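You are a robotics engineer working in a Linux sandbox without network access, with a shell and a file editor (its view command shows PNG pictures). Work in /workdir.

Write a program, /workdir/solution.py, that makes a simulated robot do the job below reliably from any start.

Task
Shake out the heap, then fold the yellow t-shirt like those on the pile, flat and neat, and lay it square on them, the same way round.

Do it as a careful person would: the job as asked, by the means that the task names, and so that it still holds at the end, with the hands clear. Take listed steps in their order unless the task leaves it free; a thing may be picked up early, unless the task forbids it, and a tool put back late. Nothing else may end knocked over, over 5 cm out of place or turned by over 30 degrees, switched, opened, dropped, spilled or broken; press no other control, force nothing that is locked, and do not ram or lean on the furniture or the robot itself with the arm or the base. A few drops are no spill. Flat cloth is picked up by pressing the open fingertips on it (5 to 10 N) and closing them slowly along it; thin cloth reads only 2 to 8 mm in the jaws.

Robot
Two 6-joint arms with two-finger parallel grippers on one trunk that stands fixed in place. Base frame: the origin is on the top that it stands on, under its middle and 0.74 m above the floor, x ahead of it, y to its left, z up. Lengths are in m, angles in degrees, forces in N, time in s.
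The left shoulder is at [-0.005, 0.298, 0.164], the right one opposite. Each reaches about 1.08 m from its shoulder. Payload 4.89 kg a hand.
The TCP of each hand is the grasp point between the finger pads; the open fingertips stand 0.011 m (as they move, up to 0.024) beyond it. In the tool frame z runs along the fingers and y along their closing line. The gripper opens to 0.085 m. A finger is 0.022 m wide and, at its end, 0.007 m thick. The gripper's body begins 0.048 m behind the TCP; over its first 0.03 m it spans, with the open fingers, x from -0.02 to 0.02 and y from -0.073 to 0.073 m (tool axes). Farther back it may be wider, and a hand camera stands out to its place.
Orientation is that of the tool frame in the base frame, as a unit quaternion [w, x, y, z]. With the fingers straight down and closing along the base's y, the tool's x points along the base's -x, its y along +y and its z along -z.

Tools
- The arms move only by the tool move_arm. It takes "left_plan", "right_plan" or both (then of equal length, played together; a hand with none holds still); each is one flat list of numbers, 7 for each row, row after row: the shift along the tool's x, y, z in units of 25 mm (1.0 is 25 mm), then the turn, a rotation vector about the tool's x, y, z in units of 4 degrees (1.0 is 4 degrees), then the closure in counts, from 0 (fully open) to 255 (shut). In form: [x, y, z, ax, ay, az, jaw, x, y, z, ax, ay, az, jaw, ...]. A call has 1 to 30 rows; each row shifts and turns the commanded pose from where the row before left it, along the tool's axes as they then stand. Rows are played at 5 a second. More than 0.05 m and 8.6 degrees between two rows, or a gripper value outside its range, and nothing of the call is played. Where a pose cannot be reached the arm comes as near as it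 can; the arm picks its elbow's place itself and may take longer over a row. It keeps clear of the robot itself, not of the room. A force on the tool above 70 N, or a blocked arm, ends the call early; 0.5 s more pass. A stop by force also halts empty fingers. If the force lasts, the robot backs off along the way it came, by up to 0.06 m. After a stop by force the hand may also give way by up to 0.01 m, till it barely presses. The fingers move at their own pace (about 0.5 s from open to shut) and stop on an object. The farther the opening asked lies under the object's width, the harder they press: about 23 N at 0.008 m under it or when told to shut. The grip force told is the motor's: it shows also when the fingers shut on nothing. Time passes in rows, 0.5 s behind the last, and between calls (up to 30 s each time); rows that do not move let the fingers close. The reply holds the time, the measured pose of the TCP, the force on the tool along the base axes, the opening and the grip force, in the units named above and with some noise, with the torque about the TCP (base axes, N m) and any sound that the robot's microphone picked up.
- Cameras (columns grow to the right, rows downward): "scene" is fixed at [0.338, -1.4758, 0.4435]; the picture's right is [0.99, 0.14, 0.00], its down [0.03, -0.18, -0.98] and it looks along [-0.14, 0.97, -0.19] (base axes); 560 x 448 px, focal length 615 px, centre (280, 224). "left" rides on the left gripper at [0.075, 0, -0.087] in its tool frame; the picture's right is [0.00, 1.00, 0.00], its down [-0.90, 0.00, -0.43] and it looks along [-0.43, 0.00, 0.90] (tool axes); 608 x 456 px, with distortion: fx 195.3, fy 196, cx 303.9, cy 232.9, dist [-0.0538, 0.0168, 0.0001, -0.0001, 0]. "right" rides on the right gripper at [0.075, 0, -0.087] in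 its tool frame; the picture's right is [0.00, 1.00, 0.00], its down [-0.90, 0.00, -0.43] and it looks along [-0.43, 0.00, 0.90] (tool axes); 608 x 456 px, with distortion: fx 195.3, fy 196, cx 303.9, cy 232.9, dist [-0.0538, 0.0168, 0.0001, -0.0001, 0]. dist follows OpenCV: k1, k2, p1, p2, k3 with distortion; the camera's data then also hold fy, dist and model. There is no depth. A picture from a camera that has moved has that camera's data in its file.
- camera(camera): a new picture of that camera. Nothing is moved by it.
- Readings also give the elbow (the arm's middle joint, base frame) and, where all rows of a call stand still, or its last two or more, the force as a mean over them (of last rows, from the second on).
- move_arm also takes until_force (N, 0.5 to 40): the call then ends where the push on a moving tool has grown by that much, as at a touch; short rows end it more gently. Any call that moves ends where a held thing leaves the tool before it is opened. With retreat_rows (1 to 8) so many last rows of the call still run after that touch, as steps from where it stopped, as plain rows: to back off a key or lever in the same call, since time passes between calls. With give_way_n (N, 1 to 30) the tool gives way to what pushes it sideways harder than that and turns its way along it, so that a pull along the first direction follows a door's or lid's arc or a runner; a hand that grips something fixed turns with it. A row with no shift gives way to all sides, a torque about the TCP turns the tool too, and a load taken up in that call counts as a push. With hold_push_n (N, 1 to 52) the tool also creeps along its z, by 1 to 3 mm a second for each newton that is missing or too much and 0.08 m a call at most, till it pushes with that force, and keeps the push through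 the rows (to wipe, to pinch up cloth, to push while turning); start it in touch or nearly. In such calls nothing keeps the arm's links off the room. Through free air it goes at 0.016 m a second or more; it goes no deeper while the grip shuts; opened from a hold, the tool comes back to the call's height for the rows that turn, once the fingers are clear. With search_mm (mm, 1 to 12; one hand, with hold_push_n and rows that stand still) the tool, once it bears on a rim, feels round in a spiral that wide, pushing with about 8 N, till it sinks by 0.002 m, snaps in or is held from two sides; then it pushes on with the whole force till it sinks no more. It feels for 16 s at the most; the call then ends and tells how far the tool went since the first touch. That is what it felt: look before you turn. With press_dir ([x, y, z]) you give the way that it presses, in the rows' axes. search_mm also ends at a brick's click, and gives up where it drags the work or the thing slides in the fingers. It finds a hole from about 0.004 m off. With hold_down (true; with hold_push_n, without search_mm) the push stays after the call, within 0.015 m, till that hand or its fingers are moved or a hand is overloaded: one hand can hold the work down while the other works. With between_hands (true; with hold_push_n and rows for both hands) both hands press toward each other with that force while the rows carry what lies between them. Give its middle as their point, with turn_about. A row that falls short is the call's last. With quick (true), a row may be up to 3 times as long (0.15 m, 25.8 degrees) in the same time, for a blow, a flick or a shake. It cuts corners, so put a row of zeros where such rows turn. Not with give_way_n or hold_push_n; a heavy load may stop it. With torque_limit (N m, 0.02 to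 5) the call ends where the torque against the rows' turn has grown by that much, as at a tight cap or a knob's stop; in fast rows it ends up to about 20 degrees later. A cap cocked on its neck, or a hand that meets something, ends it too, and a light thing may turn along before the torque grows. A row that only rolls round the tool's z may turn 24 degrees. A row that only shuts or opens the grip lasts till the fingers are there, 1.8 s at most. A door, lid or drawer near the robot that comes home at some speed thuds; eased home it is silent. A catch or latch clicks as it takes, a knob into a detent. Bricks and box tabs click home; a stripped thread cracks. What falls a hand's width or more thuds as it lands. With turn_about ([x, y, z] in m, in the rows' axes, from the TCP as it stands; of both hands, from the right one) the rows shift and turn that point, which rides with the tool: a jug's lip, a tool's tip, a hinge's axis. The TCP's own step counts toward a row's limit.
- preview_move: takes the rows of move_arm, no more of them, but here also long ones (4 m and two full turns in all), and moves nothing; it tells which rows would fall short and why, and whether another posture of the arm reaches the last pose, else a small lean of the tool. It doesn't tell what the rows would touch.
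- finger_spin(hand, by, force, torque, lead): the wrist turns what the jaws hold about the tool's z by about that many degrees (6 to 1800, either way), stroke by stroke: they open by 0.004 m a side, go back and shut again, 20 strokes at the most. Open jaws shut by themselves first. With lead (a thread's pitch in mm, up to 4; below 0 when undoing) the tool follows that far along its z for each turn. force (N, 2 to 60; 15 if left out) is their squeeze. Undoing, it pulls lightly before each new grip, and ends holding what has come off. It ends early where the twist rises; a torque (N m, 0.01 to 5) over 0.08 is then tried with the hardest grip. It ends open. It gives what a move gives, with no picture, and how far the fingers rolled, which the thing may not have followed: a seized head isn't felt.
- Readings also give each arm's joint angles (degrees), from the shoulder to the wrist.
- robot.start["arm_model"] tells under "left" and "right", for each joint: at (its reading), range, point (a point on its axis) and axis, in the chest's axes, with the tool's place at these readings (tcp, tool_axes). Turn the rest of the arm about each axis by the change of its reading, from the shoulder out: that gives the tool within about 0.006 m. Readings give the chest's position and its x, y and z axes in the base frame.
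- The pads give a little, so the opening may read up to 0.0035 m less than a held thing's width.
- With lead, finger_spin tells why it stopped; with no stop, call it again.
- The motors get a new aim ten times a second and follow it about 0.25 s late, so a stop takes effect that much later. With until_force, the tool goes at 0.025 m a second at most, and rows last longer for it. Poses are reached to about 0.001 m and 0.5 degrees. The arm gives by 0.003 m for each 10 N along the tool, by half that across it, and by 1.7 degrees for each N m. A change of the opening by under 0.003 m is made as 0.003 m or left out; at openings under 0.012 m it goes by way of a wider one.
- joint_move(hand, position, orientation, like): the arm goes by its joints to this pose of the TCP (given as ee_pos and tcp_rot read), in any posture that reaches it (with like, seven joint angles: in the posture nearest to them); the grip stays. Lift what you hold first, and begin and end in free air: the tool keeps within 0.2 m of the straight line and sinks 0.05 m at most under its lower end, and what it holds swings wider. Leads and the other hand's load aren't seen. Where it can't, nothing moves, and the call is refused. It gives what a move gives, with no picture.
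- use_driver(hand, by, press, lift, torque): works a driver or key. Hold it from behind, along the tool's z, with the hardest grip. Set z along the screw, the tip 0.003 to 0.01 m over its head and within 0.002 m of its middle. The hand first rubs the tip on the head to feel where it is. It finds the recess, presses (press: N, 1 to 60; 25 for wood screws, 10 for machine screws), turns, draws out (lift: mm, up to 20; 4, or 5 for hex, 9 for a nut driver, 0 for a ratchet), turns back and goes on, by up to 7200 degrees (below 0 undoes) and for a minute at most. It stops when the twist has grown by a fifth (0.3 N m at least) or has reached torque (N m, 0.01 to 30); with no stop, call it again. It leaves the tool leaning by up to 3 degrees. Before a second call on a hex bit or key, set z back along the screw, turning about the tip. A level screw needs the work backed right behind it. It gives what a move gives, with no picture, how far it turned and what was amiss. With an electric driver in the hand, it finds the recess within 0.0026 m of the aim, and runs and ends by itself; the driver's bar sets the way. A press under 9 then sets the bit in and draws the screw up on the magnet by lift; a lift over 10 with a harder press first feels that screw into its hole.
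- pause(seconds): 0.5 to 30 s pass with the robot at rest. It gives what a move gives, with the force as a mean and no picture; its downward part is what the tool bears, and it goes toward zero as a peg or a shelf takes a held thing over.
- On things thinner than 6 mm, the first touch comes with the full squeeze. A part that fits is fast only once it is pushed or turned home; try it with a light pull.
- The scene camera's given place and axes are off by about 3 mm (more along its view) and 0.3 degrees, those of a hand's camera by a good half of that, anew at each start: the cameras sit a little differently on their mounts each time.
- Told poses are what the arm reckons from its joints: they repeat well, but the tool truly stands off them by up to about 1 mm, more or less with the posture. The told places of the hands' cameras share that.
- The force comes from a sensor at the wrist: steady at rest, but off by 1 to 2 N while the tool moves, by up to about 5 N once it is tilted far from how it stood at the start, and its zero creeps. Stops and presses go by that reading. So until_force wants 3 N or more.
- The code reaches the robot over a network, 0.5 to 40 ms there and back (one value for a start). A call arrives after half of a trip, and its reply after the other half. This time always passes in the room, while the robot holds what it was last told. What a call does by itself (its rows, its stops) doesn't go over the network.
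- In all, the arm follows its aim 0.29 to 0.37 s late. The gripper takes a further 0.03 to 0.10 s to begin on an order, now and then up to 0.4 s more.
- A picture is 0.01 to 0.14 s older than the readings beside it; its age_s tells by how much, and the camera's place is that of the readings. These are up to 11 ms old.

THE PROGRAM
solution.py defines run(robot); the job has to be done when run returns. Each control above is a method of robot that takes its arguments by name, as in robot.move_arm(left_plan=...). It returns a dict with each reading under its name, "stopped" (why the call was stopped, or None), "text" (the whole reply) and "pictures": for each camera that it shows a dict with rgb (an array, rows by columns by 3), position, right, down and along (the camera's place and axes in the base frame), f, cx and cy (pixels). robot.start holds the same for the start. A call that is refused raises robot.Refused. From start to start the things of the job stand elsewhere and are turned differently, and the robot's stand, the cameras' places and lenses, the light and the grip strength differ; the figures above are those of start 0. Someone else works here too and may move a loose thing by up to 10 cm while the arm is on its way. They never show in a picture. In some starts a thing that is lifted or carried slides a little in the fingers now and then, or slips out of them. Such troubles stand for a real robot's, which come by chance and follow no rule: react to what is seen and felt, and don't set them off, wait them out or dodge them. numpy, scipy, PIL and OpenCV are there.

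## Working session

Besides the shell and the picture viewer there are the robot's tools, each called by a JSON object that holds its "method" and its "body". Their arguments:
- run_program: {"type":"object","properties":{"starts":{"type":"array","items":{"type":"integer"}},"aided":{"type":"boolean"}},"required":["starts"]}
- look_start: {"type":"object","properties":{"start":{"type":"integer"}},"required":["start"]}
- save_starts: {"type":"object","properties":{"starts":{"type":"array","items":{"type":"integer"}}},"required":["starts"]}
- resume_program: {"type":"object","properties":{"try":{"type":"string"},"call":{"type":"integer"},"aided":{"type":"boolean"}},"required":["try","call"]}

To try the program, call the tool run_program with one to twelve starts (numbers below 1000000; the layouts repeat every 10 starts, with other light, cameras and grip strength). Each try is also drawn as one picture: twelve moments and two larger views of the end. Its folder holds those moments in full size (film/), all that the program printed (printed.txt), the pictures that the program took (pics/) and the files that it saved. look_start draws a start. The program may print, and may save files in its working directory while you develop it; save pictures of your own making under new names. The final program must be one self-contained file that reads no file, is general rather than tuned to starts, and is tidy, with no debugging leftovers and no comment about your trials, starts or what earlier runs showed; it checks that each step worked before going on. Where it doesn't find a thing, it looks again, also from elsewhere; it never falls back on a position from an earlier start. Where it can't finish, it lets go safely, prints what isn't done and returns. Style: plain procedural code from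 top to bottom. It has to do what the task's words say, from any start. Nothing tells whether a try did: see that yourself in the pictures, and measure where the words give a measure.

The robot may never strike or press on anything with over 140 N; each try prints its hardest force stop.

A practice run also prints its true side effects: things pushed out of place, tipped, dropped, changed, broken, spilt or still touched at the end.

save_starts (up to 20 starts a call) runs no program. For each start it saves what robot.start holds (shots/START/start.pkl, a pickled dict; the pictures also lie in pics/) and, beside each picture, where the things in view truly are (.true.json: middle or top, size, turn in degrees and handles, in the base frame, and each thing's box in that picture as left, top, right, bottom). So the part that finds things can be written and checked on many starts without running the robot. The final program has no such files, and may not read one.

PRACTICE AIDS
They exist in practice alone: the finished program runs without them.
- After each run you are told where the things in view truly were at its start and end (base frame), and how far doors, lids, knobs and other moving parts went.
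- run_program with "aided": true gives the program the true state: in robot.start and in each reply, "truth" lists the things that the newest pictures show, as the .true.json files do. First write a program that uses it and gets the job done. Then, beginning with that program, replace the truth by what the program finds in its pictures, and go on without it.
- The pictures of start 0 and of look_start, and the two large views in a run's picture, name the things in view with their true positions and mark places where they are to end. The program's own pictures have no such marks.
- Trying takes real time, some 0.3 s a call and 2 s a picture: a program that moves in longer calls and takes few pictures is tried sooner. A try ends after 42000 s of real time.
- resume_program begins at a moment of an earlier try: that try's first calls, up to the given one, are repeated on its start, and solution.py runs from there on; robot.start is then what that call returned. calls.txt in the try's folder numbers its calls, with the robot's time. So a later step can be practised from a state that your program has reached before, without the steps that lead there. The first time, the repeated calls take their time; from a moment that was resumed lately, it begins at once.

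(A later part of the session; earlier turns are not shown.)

View /tmp/a.png

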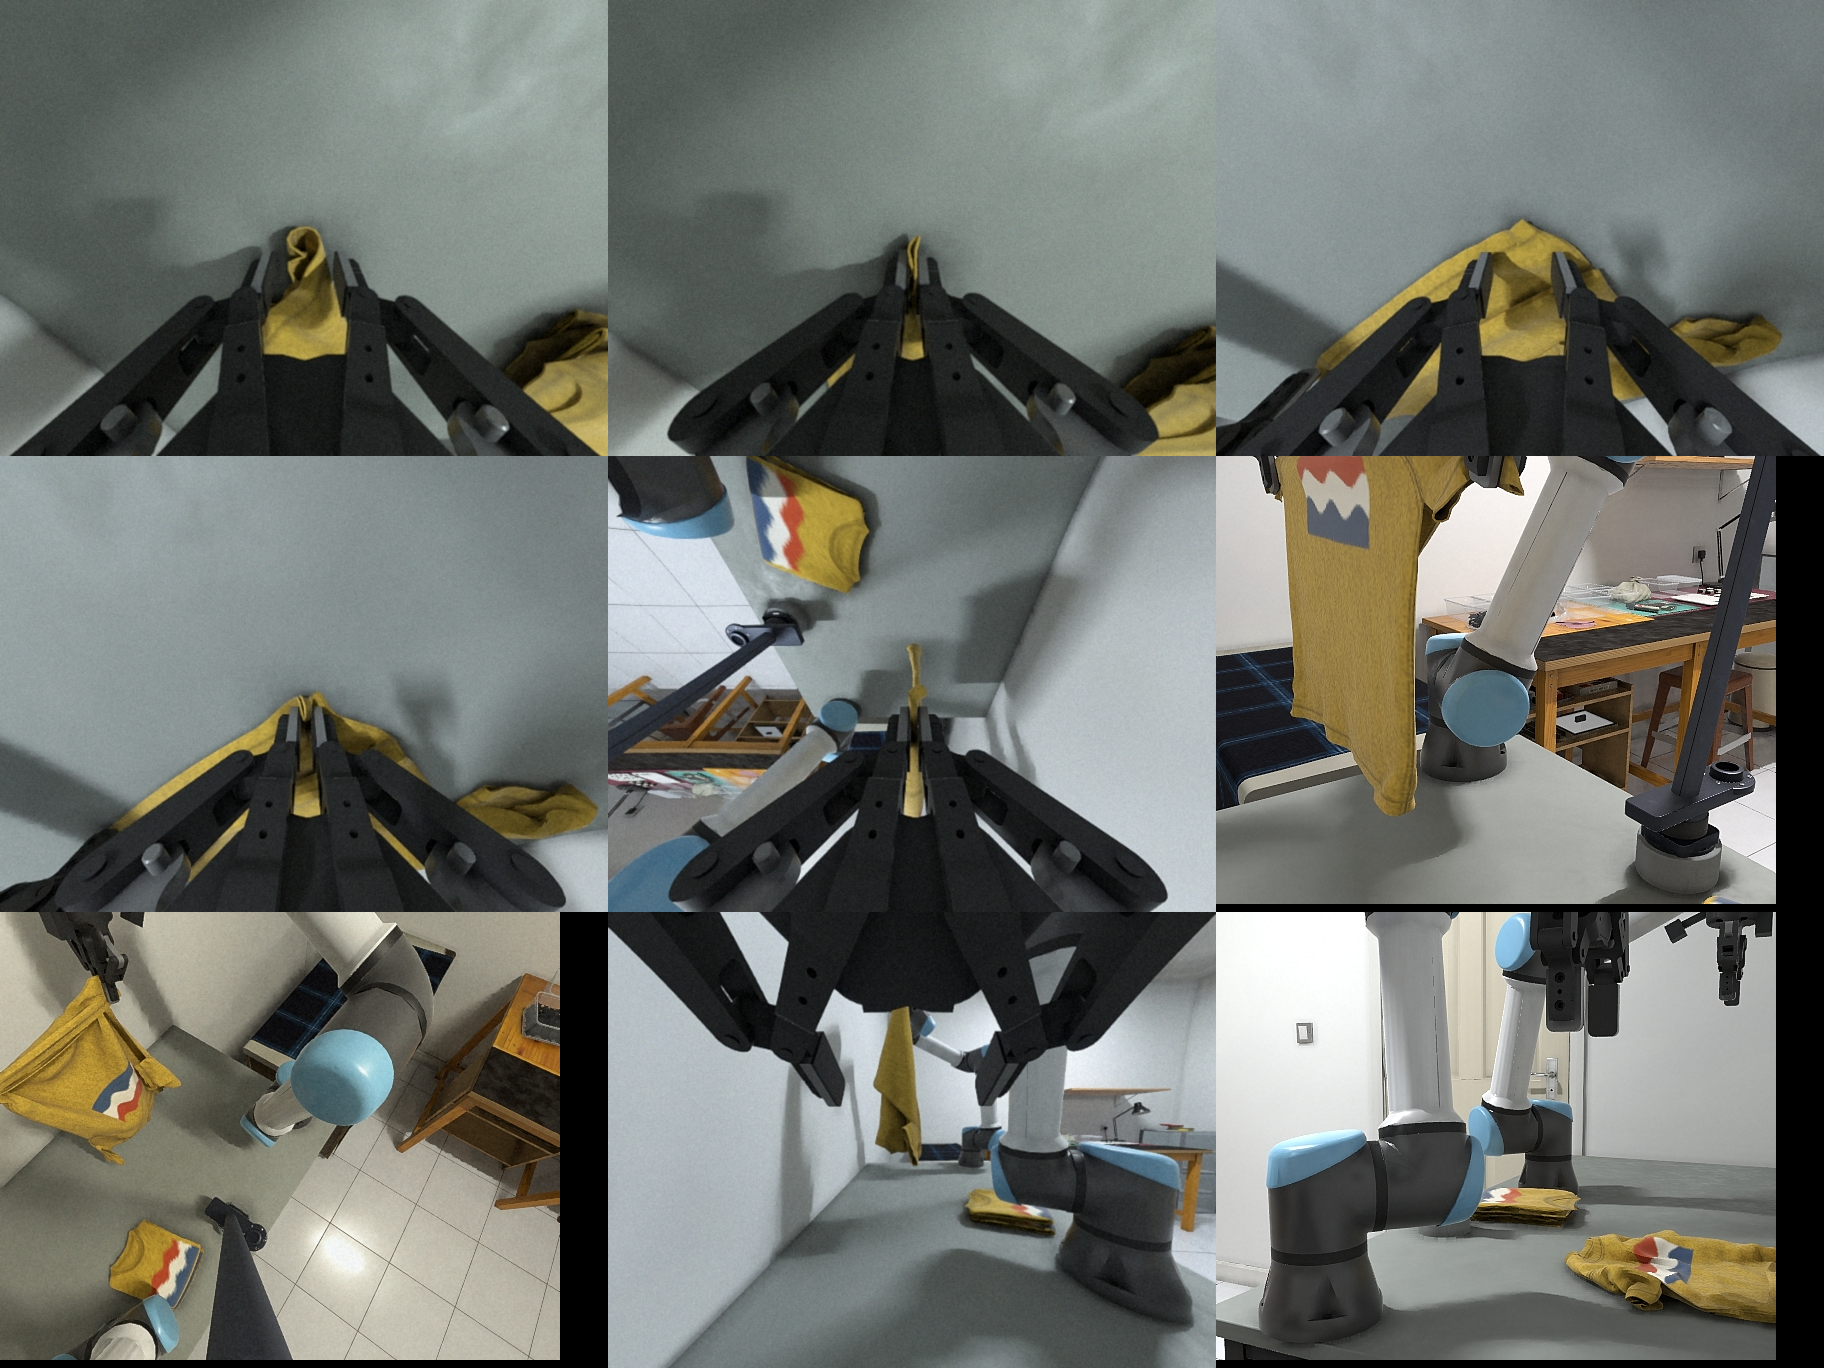

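View /tmp/b.png

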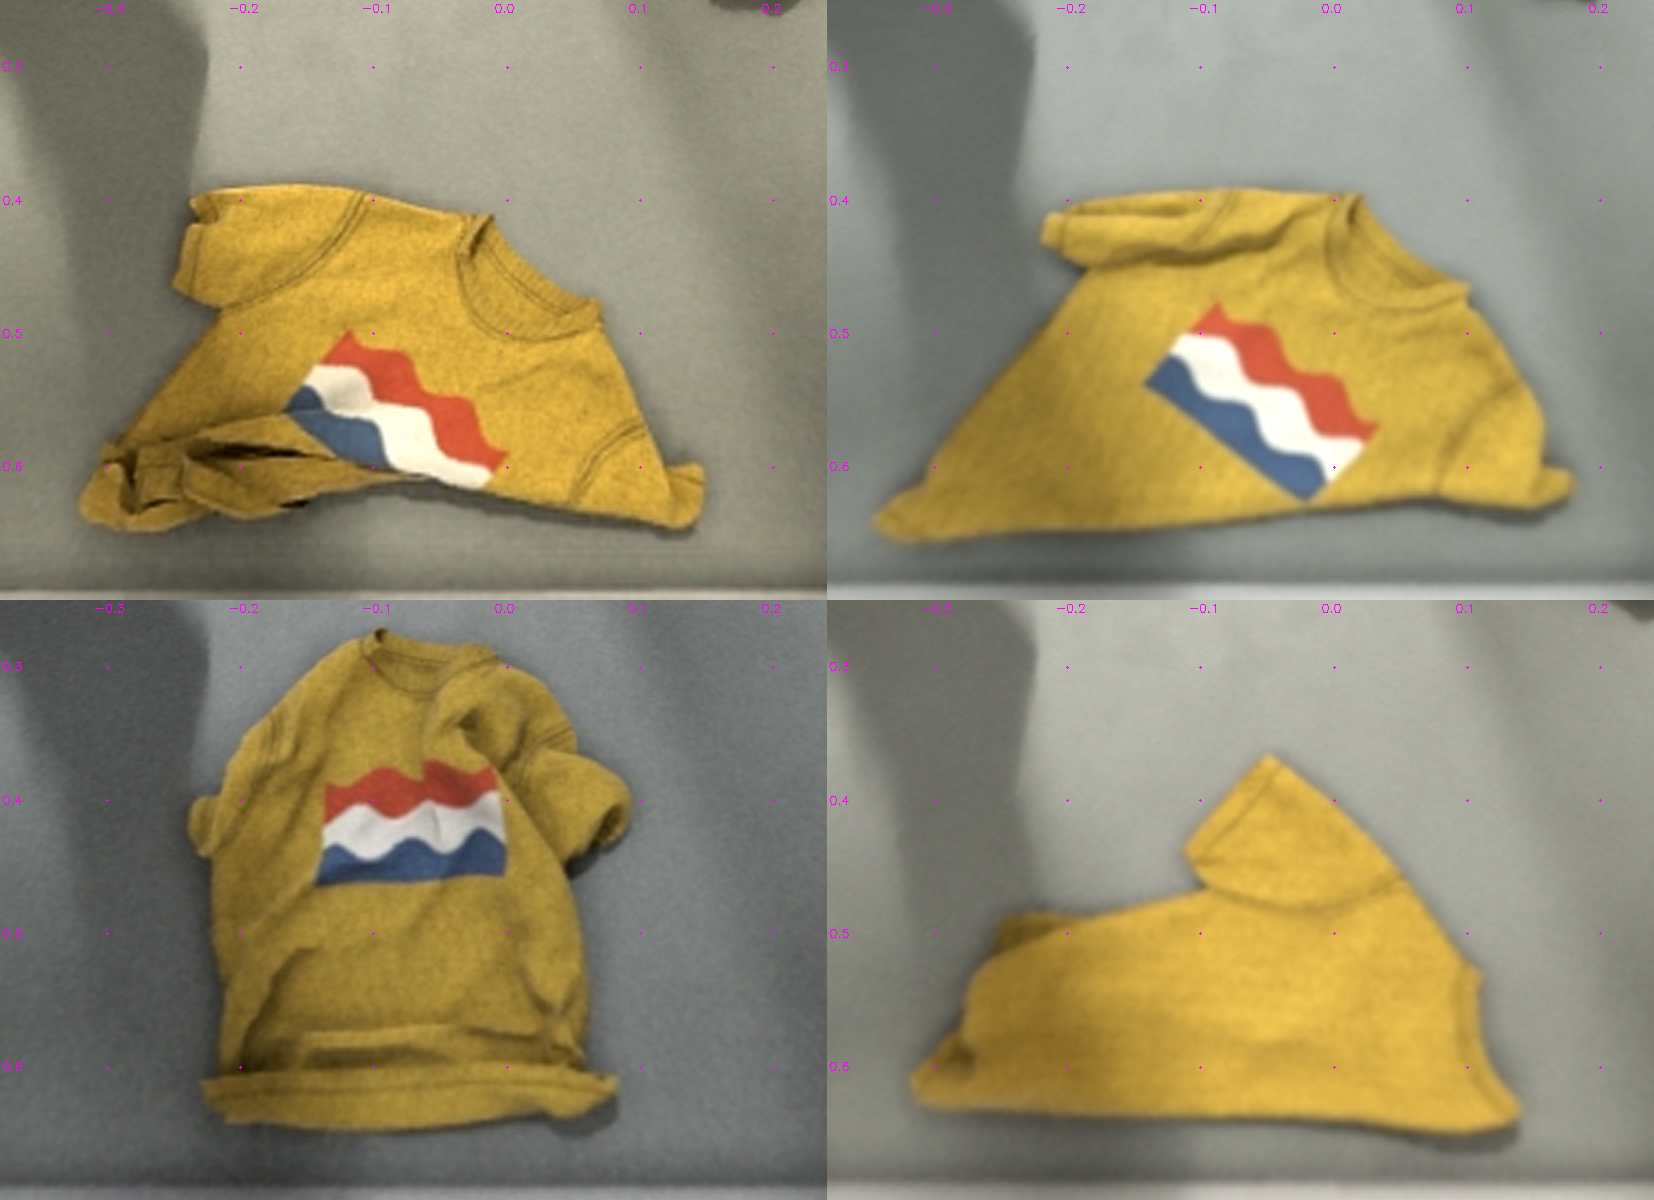

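```bash
cd /workdir/dev && cat > jit.py <<'EOF'
"""Tiny Python-subset -> x86-64 compiler. Floats are 4-lane vectors (scalars are broadcast). Locals are static."""
import ast, ctypes, mmap, struct, numpy as np
GPR=[0,1,2,6,7,8,9,10]; RBX=3; R11=11
def aligned(shape,dt):
    n=int(np.prod(shape))*np.dtype(dt).itemsize; b=np.zeros(n+64,np.uint8); o=-b.ctypes.data%64
    return b[o:o+n].view(dt).reshape(shape)
class Jit:
    def __init__(s,src,env):
        s.env=env; s.c=bytearray(); s.mem=aligned((8192,4),np.float32); s.slots={}; s.types={}; s.labels={}; s.fix=[]; s.nl=0; s.params={}; s.loops=[]
        fs=ast.parse(src).body
        for f in fs:
            s.params[f.name]=[a.arg for a in f.args.args]
            for a in f.args.args: s.types[s.key(a.arg,f.name)]='i' if a.annotation.id=='int' else 'f'
        for f in fs:
            s.fn=f.name; s.label(f.name); s.block(f.body); s.b(0xC3)
            s.label('ext_'+f.name); s.b(0x53,0x48,0xBB); s.c+=struct.pack('<Q',s.mem.ctypes.data); s.jump([0xE8],f.name); s.b(0x5B,0xC3)
        for p,l in s.fix: s.c[p:p+4]=struct.pack('<i',s.labels[l]-p-4)
        s.buf=mmap.mmap(-1,len(s.c)+64,prot=7); s.buf.write(bytes(s.c)); s.base=ctypes.addressof(ctypes.c_char.from_buffer(s.buf))
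        s.f={f.name:ctypes.CFUNCTYPE(None)(s.base+s.labels['ext_'+f.name]) for f in fs}
    def __call__(s,name,*a):
        for p,v in zip(s.params[name],a):
            k=s.key(p,name); i=s.slot(k)//16
            if s.types[k]=='i': s.mem[i].view(np.int64)[0]=v
            else: s.mem[i]=v
        s.f[name]()
    def key(s,n,fn=None): return n if n.startswith('g_') else (fn or s.fn,n)
    def slot(s,k): return s.slots.setdefault(k,len(s.slots))*16
    def const(s,v):
        o=s.slot(('#',repr(v))); s.mem[o//16]=v; return ('m',RBX,None,0,o)
    def b(s,*x): s.c+=bytes(x)
    def label(s,l): s.labels[l]=len(s.c)
    def new(s): s.nl+=1; return s.nl
    def jump(s,op,l): s.b(*op); s.fix.append((len(s.c),l)); s.b(0,0,0,0)
    def modrm(s,reg,rm):
        if isinstance(rm,int): return 0,rm>>3,bytes([0xC0|(reg&7)<<3|rm&7])
        _,base,idx,sc,disp=rm
        if idx is None: return 0,base>>3,bytes([0x80|(reg&7)<<3|base&7])+struct.pack('<i',disp)
        return idx>>3,base>>3,bytes([0x84|(reg&7)<<3,sc<<6|(idx&7)<<3|base&7])+struct.pack('<i',disp)
    def vex(s,op,reg,v,rm,pp=0,mm=1,w=0,imm=None):
        X,B,t=s.modrm(reg,rm); s.b(0xC4,(~(reg>>3)&1)<<7|(~X&1)<<6|(~B&1)<<5|mm,w<<7|(~v&15)<<3|pp,op); s.c+=t
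        if imm is not None: s.b(imm)
    def rex(s,op,reg,rm,w=1):
        X,B,t=s.modrm(reg,rm); s.b(0x40|w<<3|(reg>>3)<<2|X<<1|B,*op); s.c+=t
    def var(s,n): return ('m',RBX,None,0,s.slot(s.key(n)))
    def lit(s,e):
        if isinstance(e,ast.Constant): return e.value
        if isinstance(e,ast.Name) and isinstance(s.env.get(e.id),(int,float)): return s.env[e.id]
        if isinstance(e,ast.UnaryOp) and s.lit(e.operand) is not None: return -s.lit(e.operand)
    def ty(s,e):
        v=s.lit(e)
        if v is not None: return 'i' if isinstance(v,int) else 'f'
        if isinstance(e,ast.Name): return s.types[s.key(e.id)]
        if isinstance(e,ast.Subscript): return 'i' if s.env[e.value.id].dtype==np.int32 else 'f'
        if isinstance(e,ast.BinOp): return 'f' if 'f' in (s.ty(e.left),s.ty(e.right)) else 'i'
        if isinstance(e,ast.UnaryOp): return s.ty(e.operand)
        if isinstance(e,ast.Call): return 'i' if e.func.id=='int' else 'f'
        return 'f'
    def addr(s,e,g):
        a=s.env[e.value.id]; s.iexp(e.slice,g,15); r=GPR[g]
        if a.ndim==2: s.rex([0x01],r,r)
        o=s.slot(('@',e.value.id)); s.mem[o//16].view(np.uint64)[0]=a.ctypes.data
        s.rex([0x8B],R11,('m',RBX,None,0,o)); return ('m',R11,r,3 if a.ndim==2 else 2,0)
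    def iexp(s,e,g,x):
        r=GPR[g]; v=s.lit(e)
        if v is not None: s.rex([0xC7],0,r); s.c+=struct.pack('<i',v)
        elif isinstance(e,ast.Name): assert s.ty(e)=='i',e.id; s.rex([0x8B],r,s.var(e.id))
        elif isinstance(e,ast.Subscript): s.rex([0x63],r,s.addr(e,g))
        elif isinstance(e,ast.Call): s.fexp(e.args[0],g,x); s.vex(0x08,x,0,x,1,3,imm=9); s.vex(0x2C,r,0,x,2,1,1)
        elif isinstance(e,ast.UnaryOp): s.iexp(e.operand,g,x); s.rex([0xF7],3,r)
        else:
            s.iexp(e.left,g,x); s.iexp(e.right,g+1,x)
            s.rex({ast.Add:[0x03],ast.Sub:[0x2B],ast.Mult:[0x0F,0xAF],ast.BitAnd:[0x23],ast.BitXor:[0x33]}[type(e.op)],r,GPR[g+1])
    def fop(s,e,g,x):
        v=s.lit(e)
        if v is not None: return s.const(float(v))
        if isinstance(e,ast.Name) and s.ty(e)=='f': return s.var(e.id)
        s.fexp(e,g,x); return x
    def fexp(s,e,g,x):
        if s.lit(e) is not None or (isinstance(e,ast.Name) and s.ty(e)=='f'): s.vex(0x10,x,0,s.fop(e,g,x))
        elif s.ty(e)=='i': s.iexp(e,g,x); s.vex(0x57,x,x,x); s.vex(0x2A,x,x,GPR[g],2,1,1); s.vex(0xC6,x,x,x,imm=0)
        elif isinstance(e,ast.Subscript):
            m=s.addr(e,g)
            if s.env[e.value.id].ndim==2: s.vex(0x10,x,0,m)
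            else: s.vex(0x18,x,0,m,1,2)
        elif isinstance(e,ast.Attribute): s.fexp(e.value,g,x); s.vex(0xC6,x,x,x,imm=0x55*'xyzw'.index(e.attr))
        elif isinstance(e,ast.UnaryOp): s.fexp(e.operand,g,x); s.vex(0x57,x,x,s.const(-0.0))
        elif isinstance(e,ast.BinOp):
            s.fexp(e.left,g,x); s.vex({ast.Add:0x58,ast.Sub:0x5C,ast.Mult:0x59,ast.Div:0x5E}[type(e.op)],x,x,s.fop(e.right,g,x+1))
        else:
            n=e.func.id; a=e.args; s.fexp(a[0],g,x)
            if n=='sqrt': s.vex(0x51,x,0,x)
            elif n=='rsqrt': s.vex(0x52,x,0,x)
            elif n=='abs': s.vex(0x10,x+1,0,s.const(-0.0)); s.vex(0x55,x,x+1,x)
            elif n in('min','max'): s.vex(0x5D if n=='min' else 0x5F,x,x,s.fop(a[1],g,x+1))
            elif n=='dot': s.vex(0x40,x,x,s.fop(a[1],g,x+1),1,3,imm=0x7F)
            elif n=='cross':
                s.fexp(a[1],g,x+1); s.vex(0xC6,x+2,x,x,imm=0xC9); s.vex(0xC6,x+3,x+1,x+1,imm=0xC9)
                s.vex(0x59,x,x,x+3); s.vex(0x59,x+1,x+1,x+2); s.vex(0x5C,x,x,x+1); s.vex(0xC6,x,x,x,imm=0xC9)
            elif n=='vec':
                s.fexp(a[1],g,x+1); s.vex(0x21,x,x,x+1,1,3,imm=0x10); s.fexp(a[2],g,x+1); s.vex(0x21,x,x,x+1,1,3,imm=0x28)
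            else: raise Exception(n)
    def cond(s,e,target,when):
        if isinstance(e,ast.BoolOp):
            short=isinstance(e.op,ast.Or)
            if short==when:
                for v in e.values: s.cond(v,target,when)
            else:
                l=s.new()
                for v in e.values[:-1]: s.cond(v,l,short)
                s.cond(e.values[-1],target,when); s.label(l)
            return
        l,r=e.left,e.comparators[0]; op=type(e.ops[0])
        if s.ty(l)=='i' and s.ty(r)=='i':
            s.iexp(l,0,0); s.iexp(r,1,0); s.rex([0x3B],0,1); cc={ast.Lt:12,ast.GtE:13,ast.LtE:14,ast.Gt:15,ast.Eq:4,ast.NotEq:5}[op]
        else:
            if op in(ast.Lt,ast.LtE): l,r=r,l
            s.fexp(l,0,0); s.vex(0x2E,0,0,s.fop(r,0,1)); cc=7 if op in(ast.Lt,ast.Gt) else 3
        s.jump([0x0F,0x80|(cc if when else cc^1)],target)
    def assign(s,t,v,k=None):
        if k is not None or isinstance(t,ast.Name):
            k=k or s.key(t.id); ty=s.types.setdefault(k,s.ty(v)); m=('m',RBX,None,0,s.slot(k))
            if ty=='i': assert s.ty(v)=='i',k; s.iexp(v,0,0); s.rex([0x89],0,m)
            else: s.fexp(v,0,0); s.vex(0x11,0,0,m)
        elif s.ty(t)=='i': s.iexp(v,0,0); s.rex([0x89],0,s.addr(t,1),0)
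        else: s.fexp(v,0,0); s.vex(0x11,0,0,s.addr(t,0),0 if s.env[t.value.id].ndim==2 else 2)
    def block(s,body):
        for n in body:
            if isinstance(n,ast.Assign): s.assign(n.targets[0],n.value)
            elif isinstance(n,ast.AugAssign): s.assign(n.target,ast.BinOp(n.target,n.op,n.value))
            elif isinstance(n,ast.If):
                a,b=s.new(),s.new(); s.cond(n.test,a,False); s.block(n.body)
                if n.orelse: s.jump([0xE9],b)
                s.label(a); s.block(n.orelse); s.label(b)
            elif isinstance(n,(ast.For,ast.While)):
                top,nxt,end=s.new(),s.new(),s.new(); isfor=isinstance(n,ast.For)
                if isfor:
                    a=n.iter.args; hi=ast.Name('_hi%d'%top); s.assign(hi,a[-1]); s.assign(n.target,a[0] if len(a)>1 else ast.Constant(0))
                s.label(top); s.cond(ast.Compare(n.target,[ast.Lt()],[hi]) if isfor else n.test,end,False)
                s.loops.append((nxt,end)); s.block(n.body); s.loops.pop(); s.label(nxt)
                if isfor: s.assign(n.target,ast.BinOp(n.target,ast.Add(),ast.Constant(1)))
                s.jump([0xE9],top); s.label(end)
            elif isinstance(n,ast.Continue): s.jump([0xE9],s.loops[-1][0])
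            elif isinstance(n,ast.Break): s.jump([0xE9],s.loops[-1][1])
            elif isinstance(n,ast.Return): s.b(0xC3)
            else:
                c=n.value
                for p,a in zip(s.params[c.func.id],c.args): s.assign(None,a,s.key(p,c.func.id))
                s.jump([0xE8],c.func.id)
if __name__=='__main__':
    A=aligned((5,4),np.float32); A[:,:3]=np.random.rand(5,3); F=aligned((5,),np.float32); I=aligned((5,),np.int32)
    j=Jit('''
def t(k:int):
    for i in range(k):
        F[i]=dot(A[i],A[i+1])+abs(-A[i].y)*i
        if i>0 and F[i]>0.0 or i==0: I[i]=int(F[i]*100)-3
    A[4]=cross(A[0],A[1])+vec(1.0,2.0,sqrt(9.0))
''',dict(A=A,F=F,I=I)); j('t',3)
    print(F,I,[A[i]@A[i+1]+A[i,1]*i for i in range(3)],A[4],np.cross(A[0,:3],A[1,:3])+[1,2,3])
EOF
python3 jit.py
```

```text
[1.3323377  1.1252143  0.82365817 0.         0.        ] [130 109  79   0   0] [np.float32(1.3323377), np.float32(1.1252143), np.float32(0.82365817)] [0.9010683 1.8802376 3.130003  0.       ] [0.90106827 1.88023752 3.13000298]
```

```bash
cd /workdir; ls -la . dev; wc -l dev/*.py; ls runs
```

```text
.:
total 40
drwxr-xr-x  7 agent agent  4096 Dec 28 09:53 .
drwxr-xr-x 22 root  root   4096 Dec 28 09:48 ..
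drwxr-xr-x  2 agent agent  4096 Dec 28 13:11 dev
drwxr-xr-x  2 agent agent  4096 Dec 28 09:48 pics
drwxr-xr-x 22 agent agent  4096 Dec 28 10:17 runs
drwxr-xr-x 22 agent agent  4096 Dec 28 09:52 shots
-rw-r--r--  1 agent agent 11928 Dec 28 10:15 solution.py
drwxr-xr-x  3 agent agent  4096 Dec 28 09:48 start0

dev:
total 72
drwxr-xr-x 2 agent agent 4096 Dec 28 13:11 .
drwxr-xr-x 7 agent agent 4096 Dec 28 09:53 ..
-rw-r--r-- 1 agent agent 3214 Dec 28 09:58 base.py
-rw-r--r-- 1 agent agent  586 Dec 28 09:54 e1.py
-rw-r--r-- 1 agent agent  992 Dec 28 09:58 e2.py
-rw-r--r-- 1 agent agent 5936 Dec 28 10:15 e3.py
-rw-r--r-- 1 agent agent 9389 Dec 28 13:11 jit.py
-rw-r--r-- 1 agent agent 1383 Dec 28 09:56 kin.py
-rw-r--r-- 1 agent agent 5992 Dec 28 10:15 lib1.py
-rw-r--r-- 1 agent agent 2883 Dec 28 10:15 mock0.py
-rw-r--r-- 1 agent agent  529 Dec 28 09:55 mont.py
-rw-r--r-- 1 agent agent  431 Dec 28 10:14 seg.py
-rw-r--r-- 1 agent agent  835 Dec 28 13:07 sheet1.py
-rw-r--r-- 1 agent agent 1953 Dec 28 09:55 vis.py
   86 dev/base.py
   18 dev/e1.py
   24 dev/e2.py
  119 dev/e3.py
  158 dev/jit.py
   31 dev/kin.py
  130 dev/lib1.py
   44 dev/mock0.py
   11 dev/mont.py
    9 dev/seg.py
   15 dev/sheet1.py
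   39 dev/vis.py
  684 total
002_start0
003_start0
004_start2
004_start9
005_start2
005_start5
005_start7
005_start9
006_start12
006_start13
006_start14
006_start15
006_start16
006_start17
006_start18
006_start19
006_start20
006_start21
006_start22
006_start23
```

```bash
cd /workdir; cat dev/jit.py
```

```text
"""Tiny Python-subset -> x86-64 compiler. Floats are 4-lane vectors (scalars are broadcast). Locals are static."""
import ast, ctypes, mmap, struct, numpy as np
GPR=[0,1,2,6,7,8,9,10]; RBX=3; R11=11
def aligned(shape,dt):
    n=int(np.prod(shape))*np.dtype(dt).itemsize; b=np.zeros(n+64,np.uint8); o=-b.ctypes.data%64
    return b[o:o+n].view(dt).reshape(shape)
class Jit:
    def __init__(s,src,env):
        s.env=env; s.c=bytearray(); s.mem=aligned((8192,4),np.float32); s.slots={}; s.types={}; s.labels={}; s.fix=[]; s.nl=0; s.params={}; s.loops=[]
        fs=ast.parse(src).body
        for f in fs:
            s.params[f.name]=[a.arg for a in f.args.args]
            for a in f.args.args: s.types[s.key(a.arg,f.name)]='i' if a.annotation.id=='int' else 'f'
        for f in fs:
            s.fn=f.name; s.label(f.name); s.block(f.body); s.b(0xC3)
            s.label('ext_'+f.name); s.b(0x53,0x48,0xBB); s.c+=struct.pack('<Q',s.mem.ctypes.data); s.jump([0xE8],f.name); s.b(0x5B,0xC3)
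        for p,l in s.fix: s.c[p:p+4]=struct.pack('<i',s.labels[l]-p-4)
        s.buf=mmap.mmap(-1,len(s.c)+64,prot=7); s.buf.write(bytes(s.c)); s.base=ctypes.addressof(ctypes.c_char.from_buffer(s.buf))
        s.f={f.name:ctypes.CFUNCTYPE(None)(s.base+s.labels['ext_'+f.name]) for f in fs}
    def __call__(s,name,*a):
        for p,v in zip(s.params[name],a):
            k=s.key(p,name); i=s.slot(k)//16
            if s.types[k]=='i': s.mem[i].view(np.int64)[0]=v
            else: s.mem[i]=v
        s.f[name]()
    def key(s,n,fn=None): return n if n.startswith('g_') else (fn or s.fn,n)
    def slot(s,k): return s.slots.setdefault(k,len(s.slots))*16
    def const(s,v):
        o=s.slot(('#',repr(v))); s.mem[o//16]=v; return ('m',RBX,None,0,o)
    def b(s,*x): s.c+=bytes(x)
    def label(s,l): s.labels[l]=len(s.c)
    def new(s): s.nl+=1; return s.nl
    def jump(s,op,l): s.b(*op); s.fix.append((len(s.c),l)); s.b(0,0,0,0)
    def modrm(s,reg,rm):
        if isinstance(rm,int): return 0,rm>>3,bytes([0xC0|(reg&7)<<3|rm&7])
        _,base,idx,sc,disp=rm
        if idx is None: return 0,base>>3,bytes([0x80|(reg&7)<<3|base&7])+struct.pack('<i',disp)
        return idx>>3,base>>3,bytes([0x84|(reg&7)<<3,sc<<6|(idx&7)<<3|base&7])+struct.pack('<i',disp)
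    def vex(s,op,reg,v,rm,pp=0,mm=1,w=0,imm=None):
        X,B,t=s.modrm(reg,rm); s.b(0xC4,(~(reg>>3)&1)<<7|(~X&1)<<6|(~B&1)<<5|mm,w<<7|(~v&15)<<3|pp,op); s.c+=t
        if imm is not None: s.b(imm)
    def rex(s,op,reg,rm,w=1):
        X,B,t=s.modrm(reg,rm); s.b(0x40|w<<3|(reg>>3)<<2|X<<1|B,*op); s.c+=t
    def var(s,n): return ('m',RBX,None,0,s.slot(s.key(n)))
    def lit(s,e):
        if isinstance(e,ast.Constant): return e.value
        if isinstance(e,ast.Name) and isinstance(s.env.get(e.id),(int,float)): return s.env[e.id]
        if isinstance(e,ast.UnaryOp) and s.lit(e.operand) is not None: return -s.lit(e.operand)
    def ty(s,e):
        v=s.lit(e)
        if v is not None: return 'i' if isinstance(v,int) else 'f'
        if isinstance(e,ast.Name): return s.types[s.key(e.id)]
        if isinstance(e,ast.Subscript): return 'i' if s.env[e.value.id].dtype==np.int32 else 'f'
        if isinstance(e,ast.BinOp): return 'f' if 'f' in (s.ty(e.left),s.ty(e.right)) else 'i'
        if isinstance(e,ast.UnaryOp): return s.ty(e.operand)
        if isinstance(e,ast.Call): return 'i' if e.func.id=='int' else 'f'
        return 'f'
    def addr(s,e,g):
        a=s.env[e.value.id]; s.iexp(e.slice,g,15); r=GPR[g]
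        if a.ndim==2: s.rex([0x01],r,r)
        o=s.slot(('@',e.value.id)); s.mem[o//16].view(np.uint64)[0]=a.ctypes.data
        s.rex([0x8B],R11,('m',RBX,None,0,o)); return ('m',R11,r,3 if a.ndim==2 else 2,0)
    def iexp(s,e,g,x):
        r=GPR[g]; v=s.lit(e)
        if v is not None: s.rex([0xC7],0,r); s.c+=struct.pack('<i',v)
        elif isinstance(e,ast.Name): assert s.ty(e)=='i',e.id; s.rex([0x8B],r,s.var(e.id))
        elif isinstance(e,ast.Subscript): s.rex([0x63],r,s.addr(e,g))
        elif isinstance(e,ast.Call): s.fexp(e.args[0],g,x); s.vex(0x08,x,0,x,1,3,imm=9); s.vex(0x2C,r,0,x,2,1,1)
        elif isinstance(e,ast.UnaryOp): s.iexp(e.operand,g,x); s.rex([0xF7],3,r)
        else:
            s.iexp(e.left,g,x); s.iexp(e.right,g+1,x)
            s.rex({ast.Add:[0x03],ast.Sub:[0x2B],ast.Mult:[0x0F,0xAF],ast.BitAnd:[0x23],ast.BitXor:[0x33]}[type(e.op)],r,GPR[g+1])
    def fop(s,e,g,x):
        v=s.lit(e)
        if v is not None: return s.const(float(v))
        if isinstance(e,ast.Name) and s.ty(e)=='f': return s.var(e.id)
        s.fexp(e,g,x); return x
    def fexp(s,e,g,x):
        if s.lit(e) is not None or (isinstance(e,ast.Name) and s.ty(e)=='f'): s.vex(0x10,x,0,s.fop(e,g,x))
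        elif s.ty(e)=='i': s.iexp(e,g,x); s.vex(0x57,x,x,x); s.vex(0x2A,x,x,GPR[g],2,1,1); s.vex(0xC6,x,x,x,imm=0)
        elif isinstance(e,ast.Subscript):
            m=s.addr(e,g)
            if s.env[e.value.id].ndim==2: s.vex(0x10,x,0,m)
            else: s.vex(0x18,x,0,m,1,2)
        elif isinstance(e,ast.Attribute): s.fexp(e.value,g,x); s.vex(0xC6,x,x,x,imm=0x55*'xyzw'.index(e.attr))
        elif isinstance(e,ast.UnaryOp): s.fexp(e.operand,g,x); s.vex(0x57,x,x,s.const(-0.0))
        elif isinstance(e,ast.BinOp):
            s.fexp(e.left,g,x); s.vex({ast.Add:0x58,ast.Sub:0x5C,ast.Mult:0x59,ast.Div:0x5E}[type(e.op)],x,x,s.fop(e.right,g,x+1))
        else:
            n=e.func.id; a=e.args; s.fexp(a[0],g,x)
            if n=='sqrt': s.vex(0x51,x,0,x)
            elif n=='rsqrt': s.vex(0x52,x,0,x)
            elif n=='abs': s.vex(0x10,x+1,0,s.const(-0.0)); s.vex(0x55,x,x+1,x)
            elif n in('min','max'): s.vex(0x5D if n=='min' else 0x5F,x,x,s.fop(a[1],g,x+1))
            elif n=='dot': s.vex(0x40,x,x,s.fop(a[1],g,x+1),1,3,imm=0x7F)
            elif n=='cross':
                s.fexp(a[1],g,x+1); s.vex(0xC6,x+2,x,x,imm=0xC9); s.vex(0xC6,x+3,x+1,x+1,imm=0xC9)
                s.vex(0x59,x,x,x+3); s.vex(0x59,x+1,x+1,x+2); s.vex(0x5C,x,x,x+1); s.vex(0xC6,x,x,x,imm=0xC9)
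            elif n=='vec':
                s.fexp(a[1],g,x+1); s.vex(0x21,x,x,x+1,1,3,imm=0x10); s.fexp(a[2],g,x+1); s.vex(0x21,x,x,x+1,1,3,imm=0x28)
            else: raise Exception(n)
    def cond(s,e,target,when):
        if isinstance(e,ast.BoolOp):
            short=isinstance(e.op,ast.Or)
            if short==when:
                for v in e.values: s.cond(v,target,when)
            else:
                l=s.new()
                for v in e.values[:-1]: s.cond(v,l,short)
                s.cond(e.values[-1],target,when); s.label(l)
            return
        l,r=e.left,e.comparators[0]; op=type(e.ops[0])
        if s.ty(l)=='i' and s.ty(r)=='i':
            s.iexp(l,0,0); s.iexp(r,1,0); s.rex([0x3B],0,1); cc={ast.Lt:12,ast.GtE:13,ast.LtE:14,ast.Gt:15,ast.Eq:4,ast.NotEq:5}[op]
        else:
            if op in(ast.Lt,ast.LtE): l,r=r,l
            s.fexp(l,0,0); s.vex(0x2E,0,0,s.fop(r,0,1)); cc=7 if op in(ast.Lt,ast.Gt) else 3
        s.jump([0x0F,0x80|(cc if when else cc^1)],target)
    def assign(s,t,v,k=None):
        if k is not None or isinstance(t,ast.Name):
            k=k or s.key(t.id); ty=s.types.setdefault(k,s.ty(v)); m=('m',RBX,None,0,s.slot(k))
            if ty=='i': assert s.ty(v)=='i',k; s.iexp(v,0,0); s.rex([0x89],0,m)
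            else: s.fexp(v,0,0); s.vex(0x11,0,0,m)
        elif s.ty(t)=='i': s.iexp(v,0,0); s.rex([0x89],0,s.addr(t,1),0)
        else: s.fexp(v,0,0); s.vex(0x11,0,0,s.addr(t,0),0 if s.env[t.value.id].ndim==2 else 2)
    def block(s,body):
        for n in body:
            if isinstance(n,ast.Assign): s.assign(n.targets[0],n.value)
            elif isinstance(n,ast.AugAssign): s.assign(n.target,ast.BinOp(n.target,n.op,n.value))
            elif isinstance(n,ast.If):
                a,b=s.new(),s.new(); s.cond(n.test,a,False); s.block(n.body)
                if n.orelse: s.jump([0xE9],b)
                s.label(a); s.block(n.orelse); s.label(b)
            elif isinstance(n,(ast.For,ast.While)):
                top,nxt,end=s.new(),s.new(),s.new(); isfor=isinstance(n,ast.For)
                if isfor:
                    a=n.iter.args; hi=ast.Name('_hi%d'%top); s.assign(hi,a[-1]); s.assign(n.target,a[0] if len(a)>1 else ast.Constant(0))
                s.label(top); s.cond(ast.Compare(n.target,[ast.Lt()],[hi]) if isfor else n.test,end,False)
                s.loops.append((nxt,end)); s.block(n.body); s.loops.pop(); s.label(nxt)
                if isfor: s.assign(n.target,ast.BinOp(n.target,ast.Add(),ast.Constant(1)))
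                s.jump([0xE9],top); s.label(end)
            elif isinstance(n,ast.Continue): s.jump([0xE9],s.loops[-1][0])
            elif isinstance(n,ast.Break): s.jump([0xE9],s.loops[-1][1])
            elif isinstance(n,ast.Return): s.b(0xC3)
            else:
                c=n.value
                for p,a in zip(s.params[c.func.id],c.args): s.assign(None,a,s.key(p,c.func.id))
                s.jump([0xE8],c.func.id)
if __name__=='__main__':
    A=aligned((5,4),np.float32); A[:,:3]=np.random.rand(5,3); F=aligned((5,),np.float32); I=aligned((5,),np.int32)
    j=Jit('''
def t(k:int):
    for i in range(k):
        F[i]=dot(A[i],A[i+1])+abs(-A[i].y)*i
        if i>0 and F[i]>0.0 or i==0: I[i]=int(F[i]*100)-3
    A[4]=cross(A[0],A[1])+vec(1.0,2.0,sqrt(9.0))
''',dict(A=A,F=F,I=I)); j('t',3)
    print(F,I,[A[i]@A[i+1]+A[i,1]*i for i in range(3)],A[4],np.cross(A[0,:3],A[1,:3])+[1,2,3])
```

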